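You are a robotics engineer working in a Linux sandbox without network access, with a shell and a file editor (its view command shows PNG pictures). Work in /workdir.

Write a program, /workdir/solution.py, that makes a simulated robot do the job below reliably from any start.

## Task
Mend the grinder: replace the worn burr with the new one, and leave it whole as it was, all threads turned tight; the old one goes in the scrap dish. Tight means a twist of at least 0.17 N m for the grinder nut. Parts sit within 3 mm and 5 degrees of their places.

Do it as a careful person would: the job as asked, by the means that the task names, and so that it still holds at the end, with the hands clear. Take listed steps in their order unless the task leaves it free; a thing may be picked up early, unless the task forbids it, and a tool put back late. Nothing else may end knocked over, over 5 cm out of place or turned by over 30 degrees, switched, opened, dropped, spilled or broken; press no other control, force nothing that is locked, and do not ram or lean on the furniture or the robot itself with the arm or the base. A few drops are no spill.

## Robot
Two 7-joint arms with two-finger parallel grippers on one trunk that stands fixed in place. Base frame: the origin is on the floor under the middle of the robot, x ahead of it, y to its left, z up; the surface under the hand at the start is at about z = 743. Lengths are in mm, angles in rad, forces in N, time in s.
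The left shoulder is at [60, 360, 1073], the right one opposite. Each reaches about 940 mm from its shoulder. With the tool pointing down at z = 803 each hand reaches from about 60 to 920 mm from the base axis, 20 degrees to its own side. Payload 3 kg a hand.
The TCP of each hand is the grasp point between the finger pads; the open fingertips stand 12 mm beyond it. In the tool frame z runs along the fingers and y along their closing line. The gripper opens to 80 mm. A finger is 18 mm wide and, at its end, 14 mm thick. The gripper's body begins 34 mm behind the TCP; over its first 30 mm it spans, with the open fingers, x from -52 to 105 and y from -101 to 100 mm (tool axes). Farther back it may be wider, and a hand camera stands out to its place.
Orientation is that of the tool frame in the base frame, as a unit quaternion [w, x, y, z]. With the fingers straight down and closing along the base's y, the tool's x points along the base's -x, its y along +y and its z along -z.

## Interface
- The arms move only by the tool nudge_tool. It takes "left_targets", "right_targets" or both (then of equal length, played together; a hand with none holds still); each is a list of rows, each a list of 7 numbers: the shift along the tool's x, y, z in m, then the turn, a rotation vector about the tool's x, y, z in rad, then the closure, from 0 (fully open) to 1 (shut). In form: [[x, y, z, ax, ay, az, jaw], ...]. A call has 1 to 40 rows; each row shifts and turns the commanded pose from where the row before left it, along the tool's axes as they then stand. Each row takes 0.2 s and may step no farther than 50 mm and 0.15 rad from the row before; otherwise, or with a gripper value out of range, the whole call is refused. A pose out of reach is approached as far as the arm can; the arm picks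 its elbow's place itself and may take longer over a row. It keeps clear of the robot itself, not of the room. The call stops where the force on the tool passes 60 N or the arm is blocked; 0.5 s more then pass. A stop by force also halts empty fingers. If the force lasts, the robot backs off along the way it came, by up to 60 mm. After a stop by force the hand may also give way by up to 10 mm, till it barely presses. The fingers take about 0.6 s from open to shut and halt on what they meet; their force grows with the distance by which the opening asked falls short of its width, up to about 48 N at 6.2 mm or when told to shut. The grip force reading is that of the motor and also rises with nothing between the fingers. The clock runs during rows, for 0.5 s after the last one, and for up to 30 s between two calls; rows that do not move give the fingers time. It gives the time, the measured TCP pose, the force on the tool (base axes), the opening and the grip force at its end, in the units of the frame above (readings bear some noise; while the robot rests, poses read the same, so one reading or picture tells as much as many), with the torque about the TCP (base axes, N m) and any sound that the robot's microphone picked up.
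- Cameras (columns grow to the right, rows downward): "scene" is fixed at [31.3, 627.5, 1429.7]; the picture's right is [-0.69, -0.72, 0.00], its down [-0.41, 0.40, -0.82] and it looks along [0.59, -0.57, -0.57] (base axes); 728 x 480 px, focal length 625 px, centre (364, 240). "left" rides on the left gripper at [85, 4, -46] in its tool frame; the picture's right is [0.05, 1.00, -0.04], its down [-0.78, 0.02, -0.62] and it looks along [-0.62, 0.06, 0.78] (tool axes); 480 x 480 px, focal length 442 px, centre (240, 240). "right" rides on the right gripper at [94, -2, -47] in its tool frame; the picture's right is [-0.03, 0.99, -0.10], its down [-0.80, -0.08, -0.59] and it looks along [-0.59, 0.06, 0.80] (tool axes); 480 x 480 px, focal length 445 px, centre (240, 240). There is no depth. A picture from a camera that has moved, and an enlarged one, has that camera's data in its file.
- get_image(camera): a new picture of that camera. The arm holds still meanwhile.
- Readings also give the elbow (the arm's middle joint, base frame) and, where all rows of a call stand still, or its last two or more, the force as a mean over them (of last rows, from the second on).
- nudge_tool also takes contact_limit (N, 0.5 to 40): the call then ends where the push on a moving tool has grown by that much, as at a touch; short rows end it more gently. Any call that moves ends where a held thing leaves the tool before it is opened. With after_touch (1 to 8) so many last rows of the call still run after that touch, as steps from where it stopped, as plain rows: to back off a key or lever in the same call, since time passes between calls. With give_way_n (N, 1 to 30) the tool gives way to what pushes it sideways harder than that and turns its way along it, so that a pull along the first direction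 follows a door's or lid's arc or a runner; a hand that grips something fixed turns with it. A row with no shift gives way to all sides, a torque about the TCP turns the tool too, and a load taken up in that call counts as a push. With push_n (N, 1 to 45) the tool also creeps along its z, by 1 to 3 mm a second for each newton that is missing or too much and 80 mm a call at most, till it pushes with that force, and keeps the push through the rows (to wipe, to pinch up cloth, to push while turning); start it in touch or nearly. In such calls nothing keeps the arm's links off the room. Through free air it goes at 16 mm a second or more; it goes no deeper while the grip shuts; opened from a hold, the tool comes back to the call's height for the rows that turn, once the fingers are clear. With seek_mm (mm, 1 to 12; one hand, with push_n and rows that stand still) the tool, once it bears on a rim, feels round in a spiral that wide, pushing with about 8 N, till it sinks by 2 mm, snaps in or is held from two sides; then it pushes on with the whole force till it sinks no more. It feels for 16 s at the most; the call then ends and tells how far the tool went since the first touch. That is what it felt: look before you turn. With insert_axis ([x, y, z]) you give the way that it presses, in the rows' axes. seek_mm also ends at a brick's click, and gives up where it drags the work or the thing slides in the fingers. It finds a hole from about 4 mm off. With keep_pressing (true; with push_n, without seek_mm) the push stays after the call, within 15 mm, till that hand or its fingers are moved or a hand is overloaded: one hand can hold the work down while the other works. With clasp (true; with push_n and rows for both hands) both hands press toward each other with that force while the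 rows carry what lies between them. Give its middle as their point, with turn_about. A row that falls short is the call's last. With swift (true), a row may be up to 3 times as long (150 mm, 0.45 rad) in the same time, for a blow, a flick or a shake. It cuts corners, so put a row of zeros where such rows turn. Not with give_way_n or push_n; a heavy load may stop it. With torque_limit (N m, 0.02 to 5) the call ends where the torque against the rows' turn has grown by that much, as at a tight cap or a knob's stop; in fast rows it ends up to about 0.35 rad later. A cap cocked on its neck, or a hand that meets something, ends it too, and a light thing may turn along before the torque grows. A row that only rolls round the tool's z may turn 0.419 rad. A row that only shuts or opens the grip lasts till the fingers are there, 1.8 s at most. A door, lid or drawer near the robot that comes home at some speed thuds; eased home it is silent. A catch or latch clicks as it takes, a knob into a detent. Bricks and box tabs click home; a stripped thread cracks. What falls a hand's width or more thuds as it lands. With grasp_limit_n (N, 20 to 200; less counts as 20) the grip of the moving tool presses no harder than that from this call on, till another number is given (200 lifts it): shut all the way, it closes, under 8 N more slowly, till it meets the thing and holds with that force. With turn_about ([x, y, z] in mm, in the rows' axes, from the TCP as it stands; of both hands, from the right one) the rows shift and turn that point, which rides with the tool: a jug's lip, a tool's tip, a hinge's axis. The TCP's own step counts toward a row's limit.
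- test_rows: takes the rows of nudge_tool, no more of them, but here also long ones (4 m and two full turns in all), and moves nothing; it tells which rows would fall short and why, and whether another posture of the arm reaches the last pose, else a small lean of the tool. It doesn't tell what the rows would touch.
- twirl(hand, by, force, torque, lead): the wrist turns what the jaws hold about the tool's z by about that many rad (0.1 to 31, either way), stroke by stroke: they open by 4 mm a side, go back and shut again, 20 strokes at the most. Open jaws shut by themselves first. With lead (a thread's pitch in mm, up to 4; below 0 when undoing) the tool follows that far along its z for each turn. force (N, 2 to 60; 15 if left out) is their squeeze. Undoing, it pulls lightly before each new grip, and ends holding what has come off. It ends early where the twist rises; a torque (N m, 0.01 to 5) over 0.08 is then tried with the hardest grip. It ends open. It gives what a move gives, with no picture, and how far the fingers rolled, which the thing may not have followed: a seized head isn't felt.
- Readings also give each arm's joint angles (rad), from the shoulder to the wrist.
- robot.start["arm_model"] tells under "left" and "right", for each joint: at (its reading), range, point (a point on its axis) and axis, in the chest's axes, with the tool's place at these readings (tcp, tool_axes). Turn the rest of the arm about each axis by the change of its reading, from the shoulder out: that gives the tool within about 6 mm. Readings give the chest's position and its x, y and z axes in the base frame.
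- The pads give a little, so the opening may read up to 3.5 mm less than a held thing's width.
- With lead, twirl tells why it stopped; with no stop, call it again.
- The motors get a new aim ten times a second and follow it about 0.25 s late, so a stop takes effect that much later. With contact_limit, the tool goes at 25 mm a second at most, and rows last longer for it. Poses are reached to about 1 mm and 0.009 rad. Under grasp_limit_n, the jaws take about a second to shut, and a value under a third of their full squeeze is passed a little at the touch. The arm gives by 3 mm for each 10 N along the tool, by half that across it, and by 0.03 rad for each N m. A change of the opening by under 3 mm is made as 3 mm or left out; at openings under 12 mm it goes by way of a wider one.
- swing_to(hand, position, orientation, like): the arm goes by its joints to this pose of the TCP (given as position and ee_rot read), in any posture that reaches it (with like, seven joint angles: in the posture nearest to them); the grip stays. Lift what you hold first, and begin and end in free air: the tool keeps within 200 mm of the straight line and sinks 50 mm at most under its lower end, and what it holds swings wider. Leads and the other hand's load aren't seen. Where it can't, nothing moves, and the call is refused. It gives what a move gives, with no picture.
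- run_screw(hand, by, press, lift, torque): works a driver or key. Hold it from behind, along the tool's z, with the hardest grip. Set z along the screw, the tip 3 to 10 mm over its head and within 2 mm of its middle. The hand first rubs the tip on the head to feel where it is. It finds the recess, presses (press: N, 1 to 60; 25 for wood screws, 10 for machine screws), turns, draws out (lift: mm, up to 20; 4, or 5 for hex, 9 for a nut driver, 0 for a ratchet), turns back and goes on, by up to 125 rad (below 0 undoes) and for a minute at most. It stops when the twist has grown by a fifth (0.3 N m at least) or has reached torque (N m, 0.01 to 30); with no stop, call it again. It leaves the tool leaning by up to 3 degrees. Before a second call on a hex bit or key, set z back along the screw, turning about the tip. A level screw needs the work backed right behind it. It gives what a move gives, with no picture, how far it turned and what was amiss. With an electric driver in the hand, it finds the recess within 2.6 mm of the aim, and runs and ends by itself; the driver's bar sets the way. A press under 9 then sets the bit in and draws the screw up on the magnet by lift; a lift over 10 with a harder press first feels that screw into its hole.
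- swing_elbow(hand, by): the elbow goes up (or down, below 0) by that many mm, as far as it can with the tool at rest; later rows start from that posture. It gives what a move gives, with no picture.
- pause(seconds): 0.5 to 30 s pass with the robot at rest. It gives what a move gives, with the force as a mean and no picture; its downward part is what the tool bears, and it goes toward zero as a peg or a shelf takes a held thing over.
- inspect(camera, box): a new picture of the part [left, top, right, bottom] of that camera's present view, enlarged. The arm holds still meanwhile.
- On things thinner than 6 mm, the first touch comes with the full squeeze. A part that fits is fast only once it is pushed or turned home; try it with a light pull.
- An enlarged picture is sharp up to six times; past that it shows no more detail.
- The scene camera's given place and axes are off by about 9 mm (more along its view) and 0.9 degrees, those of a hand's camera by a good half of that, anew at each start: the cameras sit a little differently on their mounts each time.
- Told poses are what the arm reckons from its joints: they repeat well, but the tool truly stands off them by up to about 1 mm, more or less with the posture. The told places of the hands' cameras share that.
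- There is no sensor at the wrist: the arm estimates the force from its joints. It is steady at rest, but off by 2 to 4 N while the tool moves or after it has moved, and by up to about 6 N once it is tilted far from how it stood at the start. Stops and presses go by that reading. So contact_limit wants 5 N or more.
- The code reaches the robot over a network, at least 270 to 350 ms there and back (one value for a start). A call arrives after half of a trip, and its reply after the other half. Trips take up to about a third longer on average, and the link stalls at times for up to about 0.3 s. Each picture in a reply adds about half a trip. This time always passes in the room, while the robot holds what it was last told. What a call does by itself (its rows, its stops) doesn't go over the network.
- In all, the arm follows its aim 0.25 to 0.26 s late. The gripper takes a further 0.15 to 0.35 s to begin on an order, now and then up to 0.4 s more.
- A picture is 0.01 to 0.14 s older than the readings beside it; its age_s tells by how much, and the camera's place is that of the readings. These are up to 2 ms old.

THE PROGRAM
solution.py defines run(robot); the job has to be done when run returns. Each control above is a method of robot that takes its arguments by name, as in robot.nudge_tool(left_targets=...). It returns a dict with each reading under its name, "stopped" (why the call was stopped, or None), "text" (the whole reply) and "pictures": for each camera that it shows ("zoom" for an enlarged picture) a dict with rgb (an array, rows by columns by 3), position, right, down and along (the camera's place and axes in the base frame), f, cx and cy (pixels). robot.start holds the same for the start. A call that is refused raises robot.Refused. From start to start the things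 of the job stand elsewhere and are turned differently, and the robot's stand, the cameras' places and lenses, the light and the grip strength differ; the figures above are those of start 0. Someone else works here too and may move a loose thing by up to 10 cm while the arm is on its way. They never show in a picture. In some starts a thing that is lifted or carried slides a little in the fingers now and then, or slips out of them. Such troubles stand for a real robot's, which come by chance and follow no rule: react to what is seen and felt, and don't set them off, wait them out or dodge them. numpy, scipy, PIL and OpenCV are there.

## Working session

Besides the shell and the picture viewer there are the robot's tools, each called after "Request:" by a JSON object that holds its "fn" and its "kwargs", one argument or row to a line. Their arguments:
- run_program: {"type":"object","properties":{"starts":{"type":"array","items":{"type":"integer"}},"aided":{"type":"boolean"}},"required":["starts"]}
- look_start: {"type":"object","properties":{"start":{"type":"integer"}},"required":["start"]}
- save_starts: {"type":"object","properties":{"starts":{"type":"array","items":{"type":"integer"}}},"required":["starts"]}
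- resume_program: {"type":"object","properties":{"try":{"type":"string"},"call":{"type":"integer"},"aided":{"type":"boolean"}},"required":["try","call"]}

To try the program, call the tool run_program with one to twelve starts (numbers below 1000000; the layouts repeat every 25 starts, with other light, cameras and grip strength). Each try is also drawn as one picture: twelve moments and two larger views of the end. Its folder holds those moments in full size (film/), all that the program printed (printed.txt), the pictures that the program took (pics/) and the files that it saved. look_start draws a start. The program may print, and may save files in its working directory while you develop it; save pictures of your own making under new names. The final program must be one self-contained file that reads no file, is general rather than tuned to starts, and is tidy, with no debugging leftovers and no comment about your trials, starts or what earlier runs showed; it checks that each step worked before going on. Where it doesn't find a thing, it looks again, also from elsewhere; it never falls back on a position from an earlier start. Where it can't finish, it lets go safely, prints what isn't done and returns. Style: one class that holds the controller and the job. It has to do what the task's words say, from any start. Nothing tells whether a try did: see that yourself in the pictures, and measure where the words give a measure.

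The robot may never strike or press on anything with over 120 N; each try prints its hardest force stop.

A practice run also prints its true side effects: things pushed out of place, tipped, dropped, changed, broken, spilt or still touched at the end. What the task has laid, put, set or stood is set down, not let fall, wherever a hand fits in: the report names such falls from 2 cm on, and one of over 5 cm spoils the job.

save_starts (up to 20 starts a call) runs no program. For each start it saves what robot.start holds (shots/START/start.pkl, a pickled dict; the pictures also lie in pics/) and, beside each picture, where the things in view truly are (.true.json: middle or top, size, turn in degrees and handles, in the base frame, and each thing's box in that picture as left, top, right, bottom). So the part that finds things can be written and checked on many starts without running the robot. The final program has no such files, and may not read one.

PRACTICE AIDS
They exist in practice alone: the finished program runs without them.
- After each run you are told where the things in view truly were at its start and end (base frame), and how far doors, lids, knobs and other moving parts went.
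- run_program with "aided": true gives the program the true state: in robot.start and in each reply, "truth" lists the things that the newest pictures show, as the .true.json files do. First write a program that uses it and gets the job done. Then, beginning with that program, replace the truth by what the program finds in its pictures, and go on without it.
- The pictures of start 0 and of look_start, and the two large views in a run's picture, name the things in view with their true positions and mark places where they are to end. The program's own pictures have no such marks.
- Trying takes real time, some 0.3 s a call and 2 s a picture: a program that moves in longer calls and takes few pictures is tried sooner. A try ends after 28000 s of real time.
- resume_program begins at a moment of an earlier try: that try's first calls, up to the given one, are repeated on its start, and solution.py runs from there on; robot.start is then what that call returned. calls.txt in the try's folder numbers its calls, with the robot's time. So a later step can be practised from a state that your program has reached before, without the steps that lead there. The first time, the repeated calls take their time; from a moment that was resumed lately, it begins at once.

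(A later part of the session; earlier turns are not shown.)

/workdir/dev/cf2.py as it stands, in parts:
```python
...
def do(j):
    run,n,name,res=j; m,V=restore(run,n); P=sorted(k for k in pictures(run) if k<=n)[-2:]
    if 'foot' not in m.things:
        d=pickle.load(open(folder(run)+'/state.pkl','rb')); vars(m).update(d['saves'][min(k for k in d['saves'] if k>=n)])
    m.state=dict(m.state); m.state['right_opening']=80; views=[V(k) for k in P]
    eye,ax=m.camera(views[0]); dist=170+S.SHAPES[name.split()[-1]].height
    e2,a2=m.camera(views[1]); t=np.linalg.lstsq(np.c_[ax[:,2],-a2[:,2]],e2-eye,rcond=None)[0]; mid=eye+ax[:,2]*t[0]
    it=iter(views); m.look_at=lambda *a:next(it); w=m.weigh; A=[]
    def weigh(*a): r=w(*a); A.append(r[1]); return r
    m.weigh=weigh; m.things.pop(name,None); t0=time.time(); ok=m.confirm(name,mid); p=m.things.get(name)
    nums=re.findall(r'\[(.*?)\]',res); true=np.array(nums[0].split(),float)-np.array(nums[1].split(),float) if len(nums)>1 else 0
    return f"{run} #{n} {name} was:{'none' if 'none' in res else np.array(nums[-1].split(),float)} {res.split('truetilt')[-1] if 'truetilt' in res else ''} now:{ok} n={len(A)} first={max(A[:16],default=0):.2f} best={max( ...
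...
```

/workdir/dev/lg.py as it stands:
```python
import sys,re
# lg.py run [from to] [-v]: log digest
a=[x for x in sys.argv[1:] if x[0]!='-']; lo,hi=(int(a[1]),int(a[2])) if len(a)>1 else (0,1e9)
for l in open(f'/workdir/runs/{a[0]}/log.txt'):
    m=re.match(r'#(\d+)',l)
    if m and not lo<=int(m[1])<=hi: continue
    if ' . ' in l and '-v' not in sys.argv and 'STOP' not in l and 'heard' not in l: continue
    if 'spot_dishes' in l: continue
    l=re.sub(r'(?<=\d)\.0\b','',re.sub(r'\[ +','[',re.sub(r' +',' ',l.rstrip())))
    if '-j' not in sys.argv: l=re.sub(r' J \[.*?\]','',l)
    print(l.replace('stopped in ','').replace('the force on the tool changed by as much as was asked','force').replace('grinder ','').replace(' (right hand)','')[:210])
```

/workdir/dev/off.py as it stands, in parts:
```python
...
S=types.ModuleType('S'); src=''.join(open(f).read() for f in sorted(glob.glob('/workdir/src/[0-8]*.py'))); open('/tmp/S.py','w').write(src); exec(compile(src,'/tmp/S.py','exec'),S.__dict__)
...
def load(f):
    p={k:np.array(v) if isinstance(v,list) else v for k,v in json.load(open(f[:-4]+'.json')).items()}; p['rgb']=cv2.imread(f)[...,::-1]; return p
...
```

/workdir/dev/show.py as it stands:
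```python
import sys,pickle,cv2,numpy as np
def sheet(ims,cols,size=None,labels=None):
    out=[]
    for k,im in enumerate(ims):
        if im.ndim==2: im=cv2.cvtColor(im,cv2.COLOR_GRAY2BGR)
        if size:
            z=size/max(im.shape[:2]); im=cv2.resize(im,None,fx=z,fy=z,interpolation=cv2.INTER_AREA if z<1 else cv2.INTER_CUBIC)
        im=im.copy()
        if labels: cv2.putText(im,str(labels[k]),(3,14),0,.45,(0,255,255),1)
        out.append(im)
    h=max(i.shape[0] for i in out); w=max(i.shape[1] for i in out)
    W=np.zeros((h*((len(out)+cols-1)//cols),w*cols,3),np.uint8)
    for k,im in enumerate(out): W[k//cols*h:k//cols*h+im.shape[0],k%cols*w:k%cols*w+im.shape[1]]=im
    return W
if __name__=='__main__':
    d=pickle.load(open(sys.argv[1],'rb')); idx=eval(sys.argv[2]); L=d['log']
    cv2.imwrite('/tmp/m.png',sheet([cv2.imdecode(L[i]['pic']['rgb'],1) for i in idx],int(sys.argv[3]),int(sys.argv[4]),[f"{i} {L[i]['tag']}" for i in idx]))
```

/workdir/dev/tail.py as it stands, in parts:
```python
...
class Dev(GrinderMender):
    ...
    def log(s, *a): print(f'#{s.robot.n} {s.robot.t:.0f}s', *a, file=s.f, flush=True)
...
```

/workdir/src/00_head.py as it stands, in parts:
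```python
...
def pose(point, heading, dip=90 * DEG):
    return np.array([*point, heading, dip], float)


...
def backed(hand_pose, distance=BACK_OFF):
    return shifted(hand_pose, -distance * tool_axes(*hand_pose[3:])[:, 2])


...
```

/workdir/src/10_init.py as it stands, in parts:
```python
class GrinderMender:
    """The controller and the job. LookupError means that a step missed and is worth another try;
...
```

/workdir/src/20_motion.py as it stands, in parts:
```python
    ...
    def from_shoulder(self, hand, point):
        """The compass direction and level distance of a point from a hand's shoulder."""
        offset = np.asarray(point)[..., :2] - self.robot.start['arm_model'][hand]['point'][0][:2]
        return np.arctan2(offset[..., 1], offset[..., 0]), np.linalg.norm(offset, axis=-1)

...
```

```bash
cd /workdir; for s in 14 3 35 46; do echo "--- $s"; python dev/lg.py 047_start$s | grep "RES \|!!" | cut -c1-150; done
```

```text
--- 14
#150 400s RES before nut 90 nut [727.5 -339 743.7] tilt 89 err [-0.5 -1 -0.3] truetilt 89
#157 413s RES took nut 90 op 14.6 axis [0 -1 -0] dip 90.00140492711438
#162 423s RES left nut [730.1 -340 744.2] tilt 90 err [0.1 0 0.2] truetilt 90
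#168 432s RES before nut 70 nut [729.9 -340.1 744.1] tilt 90 err [-0.1 -0.1 0.1] truetilt 90
#175 443s RES took nut 70 op 14.7 axis [0 -1 0] dip 89.99869938207198
#180 454s RES left nut [730 -340 744.2] tilt 90 err [4 -0 0.2] truetilt 90
#186 463s RES before nut 20 nut [725.7 -341 743.6] tilt 90 err [-0.3 -1 -0.4] truetilt 90
#193 474s RES took nut 20 op 23.8 axis [0.9 -0 -0.4] dip 110.00124657081908
#199 492s RES left nut [730.4 -339.9 740.3] tilt 0 err [0.4 -0.9 -0.7] truetilt 0
#220 537s RES before head 90 head [850.1 -370.2 761.1] tilt 90 err [0.1 -0.2 0.1] truetilt 90
#227 555s RES took head 90 op 40.9 axis [0 -1 -0] dip 119.9997678503067
#232 567s RES left head [850 -370 760.6] tilt 90 err [-0 0 0.6] truetilt 90
#238 575s RES before head 70 head [849.5 -370.3 760] tilt 90 err [-0.5 -0.3 -0] truetilt 90
#245 590s RES took head 70 op 41.1 axis [0 -1 -0] dip 120.0000460742432
#250 601s RES left head [850 -370 760.6] tilt 90 err [-2 -1 0.6] truetilt 90
#256 610s RES before head 20 head [851.5 -370.1 760] tilt 90 err [-0.5 -1.1 0] truetilt 90
#263 625s RES took head 20 op 56.2 axis [0.9 -0 -0.5] dip 120.00072464986785
#273 669s RES left head [850 -370 753.2] tilt 0 err [-4 4 -0.8] truetilt 0
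#299 744s RES before new burr 90 new burr [843.5 -203.6 752.4] tilt 89 err [-0.5 -0.6 0.4] truetilt 90
#306 757s RES took new burr 90 op 17.6 axis [0 -1 -0] dip 99.99807769773469
#311 770s RES left new burr [850.1 -220 751.7] tilt 90 err [-2.9 -3 -0.3] truetilt 90
#317 779s RES before new burr 70 new burr [852.4 -217.3 752.3] tilt 89 err [-0.6 -0.3 0.3] truetilt 90
#327 809s RES took new burr 70 op 18.1 axis [-0 -1 -0] dip 31.998078775394838
#332 820s RES left new burr [850 -220 751.7] tilt 90 err [-5 -10 -0.3] truetilt 90
#338 830s RES before new burr 20 new burr [855 -210.9 752.4] tilt 89 err [-0 -0.9 0.4] truetilt 90
#378 830s RES new burr 20 FAILED LookupError('the hand did not get at the new burr')
#386 866s RES before new burr 20 new burr [854.8 -210.9 752.6] tilt 89 err [-0.2 -0.9 0.6] truetilt 90
#426 866s RES new burr 20 FAILED LookupError('the hand did not get at the new burr')
#434 901s RES before new burr 20 new burr [854.9 -211 752.4] tilt 89 err [-0.1 -1 0.4] truetilt 90
#474 901s RES new burr 20 FAILED LookupError('the hand did not get at the new burr')
#482 938s RES before new burr 20 new burr [854.9 -211.1 752.4] tilt 89 err [-0.1 -1.1 0.4] truetilt 90
#522 938s RES new burr 20 FAILED LookupError('the hand did not get at the new burr')
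--- 3
#136 354s !! pick nut LookupError('the right arm fell short')
#136 354s RES nut 90 FAILED LookupError('the right arm fell short')
#145 372s !! pick nut LookupError('the right arm fell short')
#145 372s RES nut 90 FAILED LookupError('the right arm fell short')
#154 391s !! pick nut LookupError('the right arm fell short')
#154 391s RES nut 90 FAILED LookupError('the right arm fell short')
#163 410s !! pick nut LookupError('the right arm fell short')
#163 410s RES nut 90 FAILED LookupError('the right arm fell short')
#172 428s !! pick nut LookupError('the right arm fell short')
#172 428s RES nut 70 FAILED LookupError('the right arm fell short')
#181 447s !! pick nut LookupError('the right arm fell short')
#181 447s RES nut 70 FAILED LookupError('the right arm fell short')
#190 465s !! pick nut LookupError('the right arm fell short')
#190 465s RES nut 70 FAILED LookupError('the right arm fell short')
#199 483s !! pick nut LookupError('the right arm fell short')
#199 483s RES nut 70 FAILED LookupError('the right arm fell short')
#208 502s !! pick nut LookupError('the right arm fell short')
#208 502s RES nut 20 FAILED LookupError('the right arm fell short')
#217 520s !! pick nut LookupError('the right arm fell short')
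#217 520s RES nut 20 FAILED LookupError('the right arm fell short')
#226 538s !! pick nut LookupError('the right arm fell short')
#226 538s RES nut 20 FAILED LookupError('the right arm fell short')
#235 556s !! pick nut LookupError('the right arm fell short')
#235 556s RES nut 20 FAILED LookupError('the right arm fell short')
#258 604s RES before head 90 head [666.4 -368.8 777.3] tilt 91 err [0.4 0.2 -1.7] truetilt 90
#265 620s RES took head 90 op 43.2 axis [-0 -1 0] dip 74.99913419528829
#270 630s RES left head [670 -370 777.7] tilt 90 err [-28 18 -1.3] truetilt 90
#276 637s RES before head 70 head [697.6 -387.7 778] tilt 91 err [-0.4 0.3 -1] truetilt 90
#283 652s RES took head 70 op 43.2 axis [0 -1 0] dip 90.00249595748602
#288 663s RES left head [670 -400 777.7] tilt 90 err [6 -3 -0.3] truetilt 90
#294 671s RES before head 20 head [663.5 -397.3 776.9] tilt 91 err [-0.5 -0.3 -1.1] truetilt 90
#301 688s RES took head 20 op 58.4 axis [-0.5 0 -0.9] dip 26.999255438180572
#306 702s RES left head [670.8 -399.8 769.9] tilt 0 err [0.8 6.2 -1.1] truetilt 0
#333 779s RES before new burr 90 new burr [516.9 -511.2 770.2] tilt 90 err [-1.1 -0.2 1.2] truetilt 90
#340 794s RES took new burr 90 op 18.6 axis [-0 -1 -0] dip 75.00266047554851
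#345 805s RES left new burr [520.3 -519.5 768.3] tilt 90 err [1.3 -2.5 -0.7] truetilt 90
#351 812s RES before new burr 70 new burr [518.1 -517.2 769.9] tilt 90 err [-0.9 -0.2 0.9] truetilt 90
#358 824s RES took new burr 70 op 18.6 axis [0 -1 -0] dip 89.99808190800924
#363 836s RES left new burr [520.2 -520.1 768.3] tilt 90 err [-7.8 7.9 -0.7] truetilt 90
#369 843s RES before new burr 20 new burr [527.9 -528.4 769.9] tilt 90 err [-0.1 -0.4 0.9] truetilt 90
#376 859s RES took new burr 20 op 41.2 axis [-0.5 0 -0.9] dip 32.00262890515606
#381 874s RES left new burr [520.3 -519.9 758] tilt 0 err [-3.7 -1.9 -1] truetilt 0
--- 35
#162 396s RES before nut 90 nut [641.2 -225.2 757.9] tilt 90 err [0.2 -0.2 -0.1] truetilt 89
#169 408s RES took nut 90 op 15.2 axis [-0 1 -0] dip 89.99811112633665
#174 418s RES left nut [640 -220 757.1] tilt 90 err [-1 -0 -0.9] truetilt 89
#180 428s RES before nut 70 nut [641.6 -220.2 757.6] tilt 90 err [0.6 -0.2 -0.4] truetilt 89
#187 439s RES took nut 70 op 18.8 axis [0 1 -0] dip 90.00137266037474
#192 450s RES left nut [640 -220 757.1] tilt 90 err [-1 -1 -0.9] truetilt 89
#198 459s RES before nut 20 nut [640.4 -219.3 758.3] tilt 89 err [-0.6 -0.3 0.3] truetilt 89
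#205 472s RES took nut 20 op 23.6 axis [0.9 -0 -0.5] dip 119.99964383545584
#210 485s RES left nut [640.1 -220 753] tilt 0 err [2.1 0 -1] truetilt 0
#231 530s RES before head 90 head [482.2 -250.8 774.7] tilt 91 err [0.2 0.2 -0.3] truetilt 90
#238 548s RES took head 90 op 41.6 axis [-0 -1 0] dip 22.002228685512645
#243 559s RES left head [489.6 -249.7 773.7] tilt 90 err [0.6 5.3 -1.3] truetilt 90
#249 567s RES before head 70 head [489.3 -255 774.3] tilt 90 err [0.3 -0 -0.7] truetilt 90
#256 584s !! pick head LookupError('the fingers missed the head')
#256 584s RES head 70 FAILED LookupError('the fingers missed the head')
#264 601s RES before head 70 head [491.5 -238.2 774.5] tilt 90 err [0.5 -0.2 -0.5] truetilt 90
#271 617s !! pick head LookupError('the fingers missed the head')
#271 617s RES head 70 FAILED LookupError('the fingers missed the head')
#279 636s RES before head 70 head [495.2 -204.8 774.1] tilt 92 err [0.2 0.2 -0.9] truetilt 90
#286 652s !! pick head LookupError('the fingers missed the head')
#286 652s RES head 70 FAILED LookupError('the fingers missed the head')
#294 670s RES before head 70 head [496.3 -198.1 774.3] tilt 90 err [0.3 -0.1 -0.7] truetilt 90
#301 686s !! pick head LookupError('the fingers missed the head')
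#301 686s RES head 70 FAILED LookupError('the fingers missed the head')
#309 704s RES before head 20 head [496.4 -207.4 774.6] tilt 91 err [0.4 -0.4 -0.4] truetilt 90
#313 714s !! pick head LookupError('the right arm fell short')
#313 714s RES head 20 FAILED LookupError('the right arm fell short')
#321 729s RES before head 20 head [496.6 -207.5 774.7] tilt 92 err [0.6 -0.5 -0.3] truetilt 90
#325 739s !! pick head LookupError('the right arm fell short')
#325 739s RES head 20 FAILED LookupError('the right arm fell short')
#333 756s RES before head 20 head [496.6 -207.7 774.9] tilt 91 err [0.6 -0.7 -0.1] truetilt 90
#339 769s !! pick head LookupError('the right arm fell short')
#339 769s RES head 20 FAILED LookupError('the right arm fell short')
#347 788s RES before head 20 head [496.8 -207.5 774.7] tilt 91 err [0.8 -0.5 -0.3] truetilt 90
#353 801s !! pick head LookupError('the right arm fell short')
#353 801s RES head 20 FAILED LookupError('the right arm fell short')
#378 864s RES before new burr 90 new burr [673.8 -40.7 766.5] tilt 90 err [-0.2 0.3 0.5] truetilt 90
#385 877s RES took new burr 90 op 17.6 axis [0 -1 0] dip 90.0011866379819
#390 887s RES left new burr [669.7 -40 764.6] tilt 90 err [11.7 4 -1.4] truetilt 90
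#396 896s RES before new burr 70 new burr [657.6 -44.1 766.2] tilt 90 err [-0.4 -0.1 0.2] truetilt 90
#403 908s RES took new burr 70 op 17.8 axis [0 -1 -0] dip 89.99759180223182
#408 918s RES left new burr [670.4 -39.4 764.6] tilt 90 err [0.4 0.6 -0.4] truetilt 90
#414 927s RES before new burr 20 new burr [669.7 -40 765.9] tilt 90 err [-0.3 0 0.9] truetilt 90
#421 942s RES took new burr 20 op 39.6 axis [0.6 -0 0.8] dip 37.99758935763404
#427 958s RES left new burr [670 -40 754.7] tilt 0 err [0 0 -1.3] truetilt 0
--- 46
#138 349s RES before nut 90 nut [766.9 -255.5 757.9] tilt 89 err [-0.1 -0.5 -0.1] truetilt 88
#145 362s RES took nut 90 op 16.2 axis [0 -1 -0] dip 90.00069240743389
#150 373s RES left nut [760 -250 757.8] tilt 90 err [-1 -1 -0.2] truetilt 88
#156 382s RES before nut 70 nut [761.4 -249.8 757.2] tilt 88 err [0.4 -0.8 -0.8] truetilt 88
#163 394s RES took nut 70 op 16.4 axis [0 -1 -0] dip 89.99724537476447
#168 404s RES left nut [760.6 -250.4 757.8] tilt 90 err [0.6 -0.4 -0.2] truetilt 88
#174 413s RES before nut 20 nut [760.2 -250.4 757.4] tilt 88 err [0.2 -0.4 -0.6] truetilt 88
#181 428s RES took nut 20 op 25.8 axis [-0.7 0 -0.7] dip 45.997236996855946
#186 442s RES left nut [760 -250 756] tilt 14 err [-2 1 2] truetilt 0
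#192 452s !! pick head LookupError('the head is not where it was')
#192 452s RES head 90 FAILED LookupError('the head is not where it was')
#226 522s RES before head 90 head [728.2 -376.1 774.5] tilt 91 err [0.2 -0.1 -0.5] truetilt 90
#233 539s RES took head 90 op 44.2 axis [-0 -1 0] dip 45.99919081809076
#238 550s RES left head [730.3 -369.8 775.5] tilt 90 err [-13.7 -34.8 -0.5] truetilt 90
#244 559s RES before head 70 head [744.1 -335.5 775.5] tilt 91 err [0.1 -0.5 -0.5] truetilt 90
#251 576s RES took head 70 op 44.2 axis [0 -1 0] dip 46.00188340941581
#256 586s RES left head [730 -370 775.5] tilt 90 err [-1 13 0.5] truetilt 90
#262 595s RES before head 20 head [730.8 -383.1 774.2] tilt 91 err [-0.2 -0.1 -0.8] truetilt 90
#269 612s RES took head 20 op 61 axis [0.9 -0 -0.5] dip 119.99733521499209
#274 627s RES left head [730.2 -371 767.5] tilt 0 err [-4.8 2 -0.5] truetilt 0
#300 700s RES before new burr 90 new burr [853.7 -194.3 765.8] tilt 90 err [-0.3 -0.3 0.8] truetilt 90
#307 717s RES took new burr 90 op 19.6 axis [-0 -1 -0] dip 119.9980591796447
#312 728s RES left new burr [820 -310 765.8] tilt 90 err [-0 1 0.8] truetilt 90
#318 737s RES before new burr 70 new burr [820.2 -311.3 766] tilt 90 err [0.2 -0.3 1] truetilt 90
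#325 750s RES took new burr 70 op 19.2 axis [0 -1 -0] dip 99.99759501912287
#330 761s RES left new burr [820 -310 765.8] tilt 90 err [-2 -1 -0.2] truetilt 90
#336 770s RES before new burr 20 new burr [822.1 -309.3 766.5] tilt 90 err [0.1 -0.3 0.5] truetilt 90
#343 786s RES took new burr 20 op 42.4 axis [-0.9 -0 0.5] dip 120.00185771770916
#348 799s RES left new burr [850 -310 755.3] tilt 0 err [-5 1 0.3] truetilt 180
```

```bash
cd /workdir && python dev/lg.py 047_start3 122 146 -v -j | cut -c1-230; grep -n "^#136 " runs/047_start3/log.txt | head -2 | cut -c1-600; echo; python dev/lg.py 047_start35 250 257 -v -j | cut -c1-200; python dev/lg.py 047_start35 309 326 -v -j | cut -c1-230;  grep -n "^#313 " runs/047_start35/log.txt | head -1 | cut -c1-600
```

```text
#123 322s TRUE head [556, -172, 952] tilt 0 yaw -126
#123 322s . follow>go r 2 [556.5 -171.9 205.2] [203 90] e [0.2 0.3 -0.3] F [-0.5 -0.6 -0.1] Tz 0.16 op 58.8 J [0.2 0.1 0.2 2.3 -0 0.8 -0]
#124 331s TRUE head [625, -293, 855] tilt 0 yaw -135
#124 331s . follow>go r 40 [626.2 -293.3 107.9] [194 90] e [-0 0.1 1] F [-1.1 -0.9 -1] Tz 0.13 op 58.8 J [0.1 0.4 0 2.1 -0 0.6 -0.1]
#125 337s TRUE head [669, -370, 802] tilt 0 yaw -139
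#125 337s . follow>go r 24 [670.1 -369.7 54.7] [189 90] e [-0.3 0.2 0] F [0.9 0.1 -1.3] Tz 0.12 op 58.8 J [-0 0.6 0 2 -0 0.6 -0.2]
#126 340s TRUE head [670, -370, 771] tilt 0 yaw -140
#126 340s . set_down>creep r 9 [670.6 -369.9 23.8] [189 90] e [0.2 0 1.2] F [-0.9 0.3 4] Tz 0.17 op 58.8 J [-0 0.7 0 2 -0 0.5 -0.2]
#127 341s . let_go>grip r 1 [670.5 -369.7 23] [189 90] e [0.1 0.2 0.4] F [0.1 0.4 -0.6] Tz 0.11 op 70.8 J [-0 0.7 0 2 -0 0.5 -0.2]
#128 343s . let_go>go r 6 [669.8 -370.2 97.1] [189 90] e [-0.6 -0.3 -0.5] F [-0.3 -1.8 -3] Tz 0.03 op 70.8 J [-0 0.5 0 2 -0 0.6 -0.2]
#128 343s set_down ->
#128 343s lay_aside head -> False
#128 343s == lay_aside head
#129 343s spot True 0.89 head [670 -369.6 769.9] tilt 0 err [0 0.4 -1.1] truetilt 0
#129 343s find head -> head [670 -369.6 769.9] tilt 0 err [0 0.4 -1.1] truetilt 0
#129 343s lay_aside head -> True
#131 346s . follow>go r 6 [479.1 -384.2 167.6] [189 85] e [-0 0.3 -0.4] F [1.4 -0.9 -3.3] Tz 0.07 op 79.6 J [-0 -0.1 -0 2.6 -0 0.7 -0.2]
#132 346s spot True 0.69 nut [520.2 -370.1 756.2] tilt 0 err [0.2 -0.1 -0.8] truetilt 0
#132 346s find nut -> nut [520.2 -370.1 756.2] tilt 0 err [0.2 -0.1 -0.8] truetilt 0
#134 352s . follow>go r 18 [482.5 -369 83.5] [179 120] e [-0.2 0.3 1.2] F [1.4 -0.7 -0.1] Tz 0.06 op 36 J [-0.6 0.4 0.7 2.8 0.4 -0.6 -0.5]
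#135 352s spot True 0.69 nut [521.6 -370 756.2] tilt 0 err [1.6 0 -0.8] truetilt 0
#136 354s . close_on>go r 4 [497.3 -369.7 59.3] [179 120] e [0 0 0] F [0.2 -1.4 2.7] Tz 0.17 op 36 J [-0.1 0.4 0.1 2.8 0 -0.6 -0] right hand out of reach, approached as far as the arm can: row 3 (row 3: joint 6
#136 354s !! pick nut LookupError('the right arm fell short')
#136 354s RES nut 90 FAILED LookupError('the right arm fell short')
#137 356s . recover>grip r 1 [497.3 -369.6 59.4] [179 120] e [0 0.1 0.1] F [0.1 -1.5 2.7] Tz 0.16 op 48 J [-0.1 0.4 0.1 2.8 0 -0.6 -0]
#138 362s . recover>creep r 29 [475.5 -369.8 160] [179 120] e [0.4 -0.6 0.1] F [1.1 -0.1 0.2] Tz 0.05 op 48 J [-0.1 -0.1 0 3 -0 -0.3 0]
#138 362s recover ->
#140 364s . follow>go r 5 [477.7 -377.2 167.6] [179 85] e [-0.8 -0.4 -0.4] F [0.3 0.4 -2.5] Tz 0.06 op 80 J [0.2 -0.1 -0.2 2.6 -0 0.7 -0]
#141 364s spot True 0.7 nut [520.2 -370 756.2] tilt 0 err [0.2 -0 -0.8] truetilt 0
#141 364s find nut -> nut [520.2 -370 756.2] tilt 0 err [0.2 -0 -0.8] truetilt 0
#143 371s . follow>go r 20 [482.8 -369.6 82.6] [179 120] e [0.2 -0.4 0.3] F [1.5 0.1 0] Tz 0.03 op 35.6 J [-0.5 0.3 0.6 2.9 0.3 -0.6 -0.3]
#144 371s spot True 0.74 nut [522 -370.1 756.2] tilt 0 err [2 -0.1 -0.8] truetilt 0
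#145 372s . close_on>go r 4 [499 -369.4 59.1] [179 120] e [0 0 0] F [1.8 0.2 0.7] Tz -0.05 op 35.6 J [-0 0.4 0 2.8 0 -0.6 -0] right hand out of reach, approached as far as the arm can: row 3 (row 3: joint 6 at 
#145 372s !! pick nut LookupError('the right arm fell short')
#145 372s RES nut 90 FAILED LookupError('the right arm fell short')
#146 374s . recover>grip r 1 [498.9 -369.5 58.5] [179 120] e [-0.1 -0.1 -0.6] F [1.2 -0.1 0] Tz 0.01 op 47.6 J [-0 0.4 0 2.8 0 -0.6 -0]
140:#136 354s       . close_on>go r 4 [ 497.3 -369.7   59.3] [179 120] e [0.0 0.0 0.0] F [ 0.2 -1.4  2.7] Tz 0.17 op 36.0 J [-0.1  0.4  0.1  2.8  0.0 -0.6 -0.0]  right hand out of reach, approached as far as the arm can: row 3 (row 3: joint 6 at its end (1 is at the shoulder); short by 3.0 mm and 0.0 rad)
141:#136 354s   !! pick nut LookupError('the right arm fell short') 

#251 575s . follow>go r 22 [502.5 -305.6 90] [104 46] e [0.2 -0.1 -0] F [0.1 1.7 0.2] Tz 0.26 op 68 J [2.1 -0.5 -2.2 2.4 0.4 0.8 0.8]
#252 575s spot True 0.82 head [489.3 -254.5 774.3] tilt 90 err [0.3 0.5 -0.7] truetilt 90
#253 577s . close_on>go r 3 [498.1 -288.5 72.7] [104 46] e [0 0.2 0.1] F [0.9 0.7 -0.6] Tz 0.39 op 68 J [2.1 -0.6 -2.2 2.4 0.4 0.7 0.8]
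#254 577s spot True 0.88 head [489.4 -254.5 774.3] tilt 90 err [0.4 0.5 -0.7] truetilt 90
#255 582s . close_on>creep r 14 [490 -254.7 35.9] [104 46] e [0.6 -0.2 -0.1] F [-0.4 0.9 -0.9] Tz 0.28 op 68 J [2.2 -0.7 -2.3 2.4 0.4 0.6 0.9]
#256 584s . close_on>grip r 1 [490 -254.8 36] [104 46] e [0.6 -0.3 -0] F [-0.5 0.9 -0.9] Tz 0.27 op 46.8 J [2.2 -0.7 -2.3 2.4 0.4 0.5 0.9]
#256 584s !! pick head LookupError('the fingers missed the head')
#256 584s RES head 70 FAILED LookupError('the fingers missed the head')
#257 585s TRUE head [491, -240, 775] tilt 90 yaw -95
#257 585s . recover>grip r 1 [490.1 -254.8 36] [104 46] e [0.7 -0.3 -0] F [-0.5 0.9 -0.8] Tz 0.27 op 58.8 J [2.2 -0.7 -2.3 2.4 0.4 0.5 0.9]
#309 704s confirm head -> head [496.4 -207.4 774.6] tilt 91 err [0.4 -0.4 -0.4] truetilt 90
#309 704s find head -> head [496.4 -207.4 774.6] tilt 91 err [0.4 -0.4 -0.4] truetilt 90
#309 704s RES before head 20 head [496.4 -207.4 774.6] tilt 91 err [0.4 -0.4 -0.4] truetilt 90
#311 712s . follow>go r 22 [457.9 -218.4 93.6] [197 120] e [0.2 -0.1 -0.5] F [0.5 0.7 -1.1] Tz 0.08 op 68.8 J [2.9 -0.3 -2.4 2.9 0.5 -0.6 -0.4]
#312 712s spot True 0.82 head [497.7 -206.9 774.6] tilt 91 err [1.7 0.1 -0.4] truetilt 90
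#313 714s . close_on>go r 3 [463.3 -217.3 88.4] [197 120] e [0 0 0] F [-1.4 -0.6 -1.3] Tz 0 op 68.8 J [2.9 -0.4 -2.4 2.8 0.5 -0.6 -0.4] right hand out of reach, approached as far as the arm can: row 2 (row 2: j
#313 714s !! pick head LookupError('the right arm fell short')
#313 714s RES head 20 FAILED LookupError('the right arm fell short')
#314 715s . recover>grip r 1 [463.3 -217.3 88.3] [197 120] e [0 0 -0.1] F [-1.5 -1.2 -1.3] Tz 0.05 op 80 J [2.9 -0.4 -2.4 2.8 0.5 -0.6 -0.5]
#315 720s . recover>creep r 21 [442.1 -223.7 160.7] [197 120] e [0.3 0.1 0.6] F [-0.5 2.4 -2.9] Tz -0.2 op 80 J [2.5 0.1 -2.3 3 -0.5 -0.3 0.5]
#315 720s recover ->
#317 723s . follow>go r 10 [479.1 -179.9 147.5] [139 85] e [-0.2 0.4 -0.2] F [-0.3 0.6 -1.4] Tz 0 op 80 J [2.4 -0.1 -2.1 2.5 -0.1 0.6 1.1]
#320 729s . follow>go r 17 [484.3 -236.3 147.5] [259 85] e [0.5 -0 -0.2] F [-0.8 1 -1.5] Tz -0.05 op 80 J [2 -0.2 -1.8 2.5 -0.4 0.6 -0.8]
#321 729s confirm head -> head [496.6 -207.5 774.7] tilt 92 err [0.6 -0.5 -0.3] truetilt 90
#321 729s find head -> head [496.6 -207.5 774.7] tilt 92 err [0.6 -0.5 -0.3] truetilt 90
#321 729s RES before head 20 head [496.6 -207.5 774.7] tilt 92 err [0.6 -0.5 -0.3] truetilt 90
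#323 737s . follow>go r 22 [457.9 -218.6 94.2] [197 120] e [-0 -0.6 0.1] F [0.8 1.5 -0.9] Tz 0.04 op 68.8 J [2.9 -0.3 -2.4 2.8 0.5 -0.6 -0.4]
#324 737s spot True 0.79 head [496.8 -207.3 774.7] tilt 92 err [0.8 -0.3 -0.3] truetilt 90
#325 739s . close_on>go r 3 [462.2 -216.7 89.5] [197 120] e [0 0 0] F [-1.6 0.9 -0.7] Tz -0.01 op 68.8 J [2.9 -0.4 -2.4 2.8 0.6 -0.6 -0.5] right hand out of reach, approached as far as the arm can: row 2 (row 2
#325 739s !! pick head LookupError('the right arm fell short')
#325 739s RES head 20 FAILED LookupError('the right arm fell short')
#326 740s . recover>grip r 1 [462.3 -216.9 88.5] [197 120] e [0.1 -0.2 -1] F [-1.6 1.4 -0.8] Tz 0.03 op 80 J [2.9 -0.4 -2.4 2.8 0.6 -0.6 -0.5]
362:#313 714s       . close_on>go r 3 [ 463.3 -217.3   88.4] [197 120] e [0.0 0.0 0.0] F [-1.4 -0.6 -1.3] Tz 0.0 op 68.8 J [ 2.9 -0.4 -2.4  2.8  0.5 -0.6 -0.4]  right hand out of reach, approached as far as the arm can: row 2 (row 2: joint 1, 6 at its end (1 is at the shoulder); short by 9.0 mm and 0.0 rad)
```

```bash
cd /workdir && cat > dev/j6.py <<'EOF'
from off import *
import re
st=pickle.load(open('/workdir/shots/0/start.pkl','rb')); print(st['arm_model']['right']['range'])
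m=S.GrinderMender(types.SimpleNamespace(start=st)); R=[]
for f in glob.glob('/workdir/runs/*/log.txt')+glob.glob('/workdir/data/r0*/*.txt')+glob.glob('/workdir/data/r0*/*/log.txt'):
    for l in open(f):
        if ' . ' in l and ' J [' in l and l.split()[4]=='r':
            g=re.findall(r'\[(.*?)\]',l)
            try: p=np.array(g[0].split(),float)+[0,0,741]; h,d=np.array(g[1].split(),float)*S.DEG; J=np.array(g[4].split(),float)
            except Exception: continue
            P=S.pose(p,h,d); b=m.from_shoulder('right',P)[0]; w=S.backed(P,207); s=np.hypot(m.from_shoulder('right',w)[1],w[2]-1073)
            short='out of reach' in l
            if short: print(f.split('/')[-2],l.split()[0],l.split()[3],'h',round((h-b)/S.DEG),'d',round(d/S.DEG),'s',round(s),J,l[l.index('(row'):].replace('(1 is at the shoulder)','').strip()[:80])
            if d>94*S.DEG: R.append((round((h-b)/S.DEG/20)*20,round(d/S.DEG/5)*5,round(s/20)*20,J[4],J[5]))
for r in sorted(set(R),key=lambda r:(r[1],r[2])):
    if r[4]<-0.15: print(*r,end=' | ')
EOF
cd dev; python j6.py | cut -c1-3500 | awk '!/047_start3 / || ++n<3'
```

```text
[[-2.86234, 2.86234], [-1.72788, 1.72788], [-2.86234, 2.86234], [0.10472, 3.03687], [-2.86234, 2.86234], [-0.57596, 3.12414], [-3.64774, 2.07694]]
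047_start35 #313 close_on>go h 178 d 120 s 331 [ 2.9 -0.4 -2.4  2.8  0.5 -0.6 -0.4] (row 2: joint 1, 6 at its end ; short by 9.0 mm and 0.0 rad)
047_start35 #325 close_on>go h 177 d 120 s 330 [ 2.9 -0.4 -2.4  2.8  0.6 -0.6 -0.5] (row 2: joint 1, 6 at its end ; short by 10.0 mm and 0.017 rad)
047_start35 #339 close_on>creep h 177 d 120 s 357 [ 0.4  0.4 -0.1  2.8  0.  -0.6  0.1] (row 7: joint 6 at its end ; short by 4.0 mm and 0.0 rad)
047_start35 #353 close_on>creep h 179 d 120 s 358 [ 0.4  0.4 -0.   2.8  0.  -0.6  0. ] (row 7: joint 6 at its end ; short by 5.0 mm and 0.0 rad)
031_start56 #165 set_down>creep h 170 d 120 s 395 [ 0.9  0.6 -0.3  2.6 -0.  -0.6  0.4] (row 7: joint 6 at its end ; short by 3.0 mm and 0.0 rad)
031_start56 #273 set_down>creep h 170 d 120 s 372 [ 0.3  0.5 -0.3  2.7  0.  -0.6  0.3] (row 2: joint 6 at its end ; short by 3.0 mm and 0.0 rad)
026_start21 #144 let_go>go h 248 d 38 s 802 [ 0.6  1.5 -0.1  0.4 -0.7  1.8 -0.9] (row 4: the arm is stretched; short by 13.0 mm and 0.0 rad)
026_start21 #146 recover>creep h 248 d 38 s 802 [ 0.7  1.4 -0.2  0.5 -0.5  1.7 -0.9] (row 2: the arm is stretched; short by 6.0 mm and 0.0 rad)
026_start21 #148 recover>creep h 246 d 39 s 803 [ 0.7  1.5 -0.2  0.4 -0.5  1.8 -0.9] (row 2: the arm is stretched; short by 6.0 mm and 0.0 rad)
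026_start21 #150 recover>creep h 247 d 38 s 802 [ 0.7  1.5 -0.3  0.5 -0.4  1.7 -1. ] (row 2: the arm is stretched; short by 6.0 mm and 0.0 rad)
026_start21 #152 recover>creep h 247 d 39 s 801 [ 0.8  1.5 -0.6  0.5 -0.2  1.7 -1. ] (row 2: the arm is stretched; short by 5.0 mm and 0.0 rad)
026_start21 #154 recover>creep h 247 d 39 s 801 [ 0.8  1.5 -0.6  0.4 -0.2  1.8 -1. ] (row 2: the arm is stretched; short by 6.0 mm and 0.0 rad)
026_start21 #156 recover>creep h 245 d 39 s 802 [ 0.8  1.5 -0.6  0.6 -0.1  1.7 -1. ] (row 2: the arm is stretched; short by 6.0 mm and 0.0 rad)
026_start21 #158 recover>creep h 245 d 39 s 803 [ 0.8  1.5 -0.6  0.5 -0.1  1.7 -1. ] (row 2: the arm is stretched; short by 6.0 mm and 0.0 rad)
026_start21 #160 recover>creep h 246 d 39 s 801 [ 0.8  1.5 -0.7  0.4 -0.1  1.8 -1. ] (row 2: the arm is stretched; short by 5.0 mm and 0.0 rad)
026_start21 #162 recover>creep h 246 d 39 s 801 [ 0.8  1.5 -0.7  0.5 -0.   1.7 -1. ] (row 2: the arm is stretched; short by 6.0 mm and 0.0 rad)
026_start21 #164 recover>creep h 245 d 39 s 801 [ 0.8  1.5 -0.7  0.5 -0.   1.8 -1. ] (row 2: the arm is stretched; short by 6.0 mm and 0.0 rad)
026_start21 #166 recover>creep h 245 d 39 s 801 [ 0.8  1.5 -0.7  0.5 -0.   1.8 -1. ] (row 2: the arm is stretched; short by 6.0 mm and 0.0 rad)
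026_start21 #168 recover>creep h 245 d 39 s 800 [ 0.8  1.5 -0.7  0.4 -0.   1.8 -1. ] (row 2: the arm is stretched; short by 6.0 mm and 0.0 rad)
026_start21 #170 recover>creep h 244 d 39 s 800 [ 0.9  1.5 -0.7  0.5 -0.   1.8 -1. ] (row 2: the arm is stretched; short by 6.0 mm and 0.0 rad)
026_start21 #172 recover>creep h 244 d 39 s 802 [ 0.9  1.5 -0.7  0.4 -0.   1.8 -1. ] (row 3: the arm is stretched; short by 6.0 mm and 0.0 rad)
026_start21 #174 recover>creep h 244 d 39 s 802 [ 0.9  1.4 -0.7  0.5 -0.   1.8 -1. ] (row 2: the arm is stretched; short by 7.0 mm and 0.0 rad)
026_start21 #176 recover>creep h 243 d 39 s 801 [ 0.9  1.5 -0.7  0.5 -0.   1.8 -1. ] (row 2: the arm is stretched; short by 6.0 mm and 0.0 rad)
026_start21 #178 recover>creep h 243 d 40 s 799 [ 0.9  1.5 -0.7  0.5 -0.   1.8 -1. ] (row 2: the arm is stretched; short by 6.0 mm and 0.0 rad)
047_start3 #136 close_on>go h 180 d 120 s 347 [-0.1  0.4  0.1  2.8  0.  -0.6 -0. ] (row 3: joint 6 at its end ; short by 3.0 mm and 0.0 rad)
047_start3 #145 close_on>go h 180 d 120 s 348 [-0.   0.4  0.   2.8  0.  -0.6 -0. ] (row 3: joint 6 at its end ; short by 3.0 mm and 0.0 rad)
026_start18 #1090 unscrew>work_nut h 243 d 90 s 515 [ 0.1  0.2  0.4  2.3 -0.1  0.7 -1. ] (row 1: the arm can't take that pose from this posture; short by 0.0 mm and 0.05
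026_start18 #1558 unscrew>work_nut h 253 d 90 s 513 [ 0.1  0.2  0.4  2.4 -0.1  0.6 -1.2] (row 1: the arm can't take that pose from this posture; short by 0.0 mm and 0.05
029_start1 #184 go>dropping h 161 d 22 s 771 [0.4 1.5 0.  0.4 0.3 2.4 0.3] (row 4: the arm is stretched; short by 10.0 mm and 0.0 rad)
029_start1 #186 creep>dropping h 162 d 22 s 772 [0.4 1.5 0.  0.4 0.3 2.4 0.3] (row 1: the arm is stretched; short by 3.0 mm and 0.0 rad)
029_start1 #205 go>dropping h 160 d 10 s 760 [0.4 1.5 0.2 0.4 0.2 2.5 0.4] (row 2: the arm is stretched; short by 12.0 mm and 0.0 rad)
029_start1 #207 creep>dropping h 160 d 10 s 760 [0.4 1.5 0.2 0.5 0.2 2.5 0.4] (row 1: the arm is stretched; short by 3.0 mm and 0.0 rad)
031_start37 #214 set_down>creep h 170 d 120 s 400 [-0.   0.6 -0.2  2.6  0.  -0.6  0.3] (row 9: joint 6 at its end ; short by 4.0 mm and 0.0 rad)
56 #165 set_down>creep h 170 d 120 s 395 [ 0.9  0.6 -0.3  2.6 -0.  -0.6  0.4] (row 7: joint 6 at its end ; short by 3.0 mm and 0.0 rad)
56 #273 set_down>creep h 170 d 120 s 372 [ 0.3  0.5 -0.3  2.7  0.  -0.6  0.3] (row 2: joint 6 at its end ; short by 3.0 mm and 0.0 rad)
37 #214 set_down>creep h 170 d 120 s 400 [-0.   0.6 -0.2  2.6  0.  -0.6  0.3] (row 9: joint 6 at its end ; short by 4.0 mm and 0.0 rad)
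21 #144 let_go>go h 248 d 38 s 802 [ 0.6  1.5 -0.1  0.4 -0.7  1.8 -0.9] (row 4: the arm is stretched; short by 13.0 mm and 0.0 rad)
21 #146 recover>creep h 248 d 38 s 802 [ 0.7  1.4 -0.2  0.5 -0.5  1.7 -0.9] (row 2: the arm is stretched; short by 6.0 mm and 0.0 rad)
21 #148 recover>creep h 246 d 39 s 803 [ 0.7  1.5 -0.2  0.4 -0.5  1.8 -0.9] (row 2: the arm is stretched; short by 6.0 mm and 0.0 rad)
21 #150 recover>creep h 247 d 38 s 802 [ 0.7  1.5 -0.3  0.5 -0.4  1.7 -1. ] (row 2: the arm is stretched; short by 6.0 mm and 0.0 rad)
21 #152 recover>creep h 247 d 39 s 801 [ 0.8  1.5 -0.6  0.5 -0.2  1.7 -1. ] (row 2: the arm is stretched; short by 5.0 mm and 0.0 rad)
21 #154 recover>creep h 247 d 39 s 801 [ 0.8  1.5 -0.6  0.4 -0.2  1.8 -1. ] (row 2: the arm is stretched; short by 6.0 mm and 0.0 rad)
21 #156 recover>creep h 245 d 39 s 802 [ 0.8  1.5 -0.6  0.6 -0.1  1.7 -1. ] (row 2: the arm is stretched; short by 6.0 mm and 0.0 rad)
21 #158 recover>creep h 245 d 39 s 803 [ 0.8  1.5 -0.6  0.5 -0.1  1.7 -1. ] (row 2: the arm is stretched; short by 6.0 mm and 0.0 rad)
21 #160 recover>creep h 246 d 39 s 801 [ 0.8  1.5 -0.7  0.4 -0.1  1.8 -1. ] (row 2: the arm is stretched; short by 5.0 mm and 0.0 rad)
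21 #162 recover>creep h 246 d 39 s 801 [ 0.8  1.5 -0.7  0.5 -0.   1.7 -1. ] (row 2: the arm is stretched; short by 6.0 mm and 0.0 rad)
21 #164 recover>creep h 245 d 39 s 801 [ 0.8  1.5 -0.7  0.5 -0.   1.8 -1. ] (row 2: the arm is stretched; short by 6.0 mm and 0.0 rad)
21 #166 recover>creep h 245 d 39 s 801 [ 0.8  1.5 -0.7  0.5 -0.   1.8 -1. ] (row 2: the arm is stretched; short by 6.0 mm and 0.0 rad)
21 #168 recover>creep h 245 d 39 s 800 [ 0.8  1.5 -0.7  0.4 -0.   1.8 -1. ] (row 2: the arm is stretched; short by 6.0 mm and 0.0 rad)
21 #170 recover>creep h 244 d 39 s 800 [ 0.9  1.5 -0.7  0.5 -0.   1.8 -1. ] (row 2: the arm is stretched; short by 6.0 mm and 0.0 rad)
21 #172 recover>creep h 244 d 39 s 802 [ 0.9  1.5 -0.7  0.4 -0.   1.8 -1. ] (row 3: the arm is stretched; short by 6.0 mm and 0.0 rad)
21 #174 recover>creep h 244 d 39 s 802 [ 0.9  1.4 -0.7  0.5 -0.   1.8 -1. ] (row 2: the arm is stretched; short by 7.0 mm and 0.0 rad)
21 #176 recover>creep h 243 d 39 s 801 [ 0.9  1.5 -0.7  0.5 -0.   1.8 -1. ] (row 2: the arm is stretched; short by 6.0 mm and 0.0 rad)
21 #178 recover>creep h 243 d 40 s 799 [ 0.9  1.5 -0.7  0.5 -0.   1.8 -1. ] (row 2: the arm is stretched; short by 6.0 mm and 0.0 rad)
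18 #1090 unscrew>work_nut h 243 d 90 s 515 [ 0.1  0.2  0.4  2.3 -0.1  0.7 -1. ] (row 1: the arm can't take that pose from this posture; short by 0.0 mm and 0.05
18 #1558 unscrew>work_nut h 253 d 90 s 513 [ 0.1  0.2  0.4  2.4 -0.1  0.6 -1.2] (row 1: the arm can't take that pose from this posture; short by 0.0 mm and 0.05
1 #184 go>dropping h 161 d 22 s 771 [0.4 1.5 0.  0.4 0.3 2.4 0.3] (row 4: the arm is stretched; short by 10.0 mm and 0.0 rad)
1 #186 creep>dropping h 162 d 22 s 772 [0.4 1.5 0.  0.4 0.3 2.4 0.3] (row 1: the arm is stretched; short by 3.0 mm and 0.0 rad)
1 #205 go>dropping h 160 d 10 s 760 [0.4 1.5 0.2 0.4 0.2 2.5 0.4] (row 2: the arm is stretched; short by 12.0 mm and 0.0 rad)
1 #207 creep>dropping h 160 d 10 s 760 [0.4 1.5 0.2 0.5 0.2 2.5 0.4] (row 1: the arm is stretched; short by 3.0 mm and 0.0 rad)
200 110 360 -0.1 -0.2 | 200 110 380 -0.0 -0.3 | 180 110 400 -0.0 -0.4 | 160 110 500 -0.2 -0.2 | 180 120 300 -0.5 -0.3 | 180 120 300 0.8 -0.3 | 180 120 320 -0.0 -0.5 | 180 120 320 -0.0 -0.3 | 180 120 320 0.4 -0.6 | 180 120 320 0.3 -0.5 | 180 120 320 0.1 -0.5 | 180 120 320 0.2 -0.5 | 180 120 320 0.3 -0.3 | 180 120 320 0.1 -0.3 | 180 120 320 0.3 -0.6 | 180 120 320 0.1 -0.6 | 180 120 320 0.6 -0.6 | 180 120 320 0.2 -0.6 | 180 120 320 0.5 -0.6 | 180 120 320 0.0 -0.2 | 180 120 320 -0.1 -0.5 | 180 120 340 0.5 -0.6 | 140 120 340 0.7 -0.3 | 140 120 340 0.1 -0.3 | 180 120 340 0.0 -0.6 | 160 120 340 0.1 -0.5 | 180 120 340 0.3 -0.6 | 140 120 340 0.7 -0.4 | 200 120 360 -0.7 -0.5 | 160 120 360 -0.1 -0.5 | 140 120 360 -0.2 -0.4 | 160 120 360 0.1 -0.4 | 140 120 360 -0.1 -0.3 | 180 120 360 0.0 -0.6 | 160 120 380 -0.0 -0.5 | 140 120 380 -0.1 -0.5 | 180 120 380 0.1 -0.6 | 140 120 380 0.4 -0.5 | 200 120 380 0.5 -0.5 | 220 120 380 1.1 -0.4 | 180 120 380 -0.7 -0.3 | 140 120 380 -0.1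 -0.4 | 140 120 380 0.5 -0.4 | 140 120 380 0.4 -0.4 | 180 120 380 0.0 -0.6 | 180 120 400 -0.7 -0.4 | 160 120 400 -0.0 -0.6 | 220 120 400 1.0 -0.5 | 180 120 400 -0.0 -0.5 | 160 120 400 -0.2 -0.5 | 140 120 400 0.4 -0.5 | 200 120 400 -0.6 -0.6 | 180 120 400 0.0 -0.6 | 160 120 400 -0.9 -0.5 | 160 120 400 0.4 -0.5 | 180 120 400 -0.2 -0.5 | 180 120 400 0.4 -0.4 | 160 120 400 0.4 -0.6 | 160 120 420 0.2 -0.4 | 180 120 420 -0.0 -0.4 | 180 120 420 0.3 -0.4 | 200 120 420 -0.4 -0.6 | 200 120 420 0.4 -0.2 | 200 120 420 0.5 -0.5 | 220 120 420 -0.9 -0.2 | 220 120 420 0.8 -0.5 | 160 120 420 -0.8 -0.5 | 200 120 440 0.4 -0.4 | 220 120 440 -0.8 -0.3 | 180 120 440 0.2 -0.3 | 180 120 440 -0.1 -0.4 | 160 120 440 0.5 -0.3 | 180 120 440 -0.0 -0.4 | 180 120 440 0.5 -0.6 | 180 120 440 0.3 -0.4 | 200 120 440 -0.4 -0.4 | 160 120 440 -0.2 -0.3 | 160 120 440 -0.7 -0.5 | 180 120 440 0.3 -0.3 | 160 120 440 -0.7 -0.6 | 220 120 460 -0.7 -0.3 | 180 120 460 0.5 -0.2 | 160 120 460 0.2 -0.4 | 200 120 460 0.5 -0.3 | 180 120 460 0.2 -0.3 | 180 120 460 -0.1 -0.4 | 180 120 460 0.4 -0.3 | 180 120 460 0.3 -0.4 | 200 120 460 -0.0 -0.3 | 160 120 460 0.4 -0.3 | 180 120 460 1.0 -0.4 | 160 120 480 0.4 -0.2 | 180 120 480 -0.4 -0.4 | 180 120 480 0.9 -0.4 | 180 120 480 0.1 -0.3 | 180 120 480 0.2 -0.4 | 160 120 480 0.2 -0.4 | 180 120 480 -0.4 -0.3 | 180 120 480 0.2 -0.3 | 160 120 480 -0.2 -0.4 | 180 120 480 -0.1 -0.4 | 200 120 480 0.4 -0.3 | 180 120 480 -0.0 -0.4 | 180 120 480 0.3 -0.4 | 160 120 480 -0.2 -0.3 | 180 120 500 0.2 -0.3 | 200 120 500 -0.0 -0.2 | 180 120 500 -0.2 -0.2 | 160 120 500 0.4 -0.4 | 200 120 500 -0.0 -0.3 | 180 120 500 0.3 -0.4 | 180 120 500 0.2 -0.4 | 180 120 500 -0.4 -0.3 | 180 120 520 -0.4 -0.3 | 200 120 520 0.4 -0.3 | 180 120 520 0.9 -0.4 | 180 120 520 0.1 -0.3 | 160 120 520 0.3 -0.3 | 180 120 520 0.2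 -0.3 | 200 120 520 -0.0 -0.3 | 180 120 520 -0.2 -0.2 | 160 120 520 0.4 -0.2 | 180 120 520 -0.3 -0.3 | 180 120 520 0.1 -0.4 | 180 120 540 0.3 -0.2 | 180 120 540 0.1 -0.2 | 180 120 540 -0.4 -0.3 | 200 120 540 -0.2 -0.2 | 200 120 540 -0.0 -0.2 | 180 120 560 -0.0 -0.2 | 200 120 560 -0.0 -0.3 | 180 120 560 -0.1 -0.3 | 180 120 560 0.3 -0.2 | 180 120 560 0.1 -0.2 | 200 120 560 -0.2 -0.2 | 180 120 580 0.2 -0.2 | 180 120 580 -0.0 -0.2 | 180 120 580 0.3 -0.2 | 180 120 580 0.1 -0.2 | 160 120 580 0.2 -0.2 | 
```

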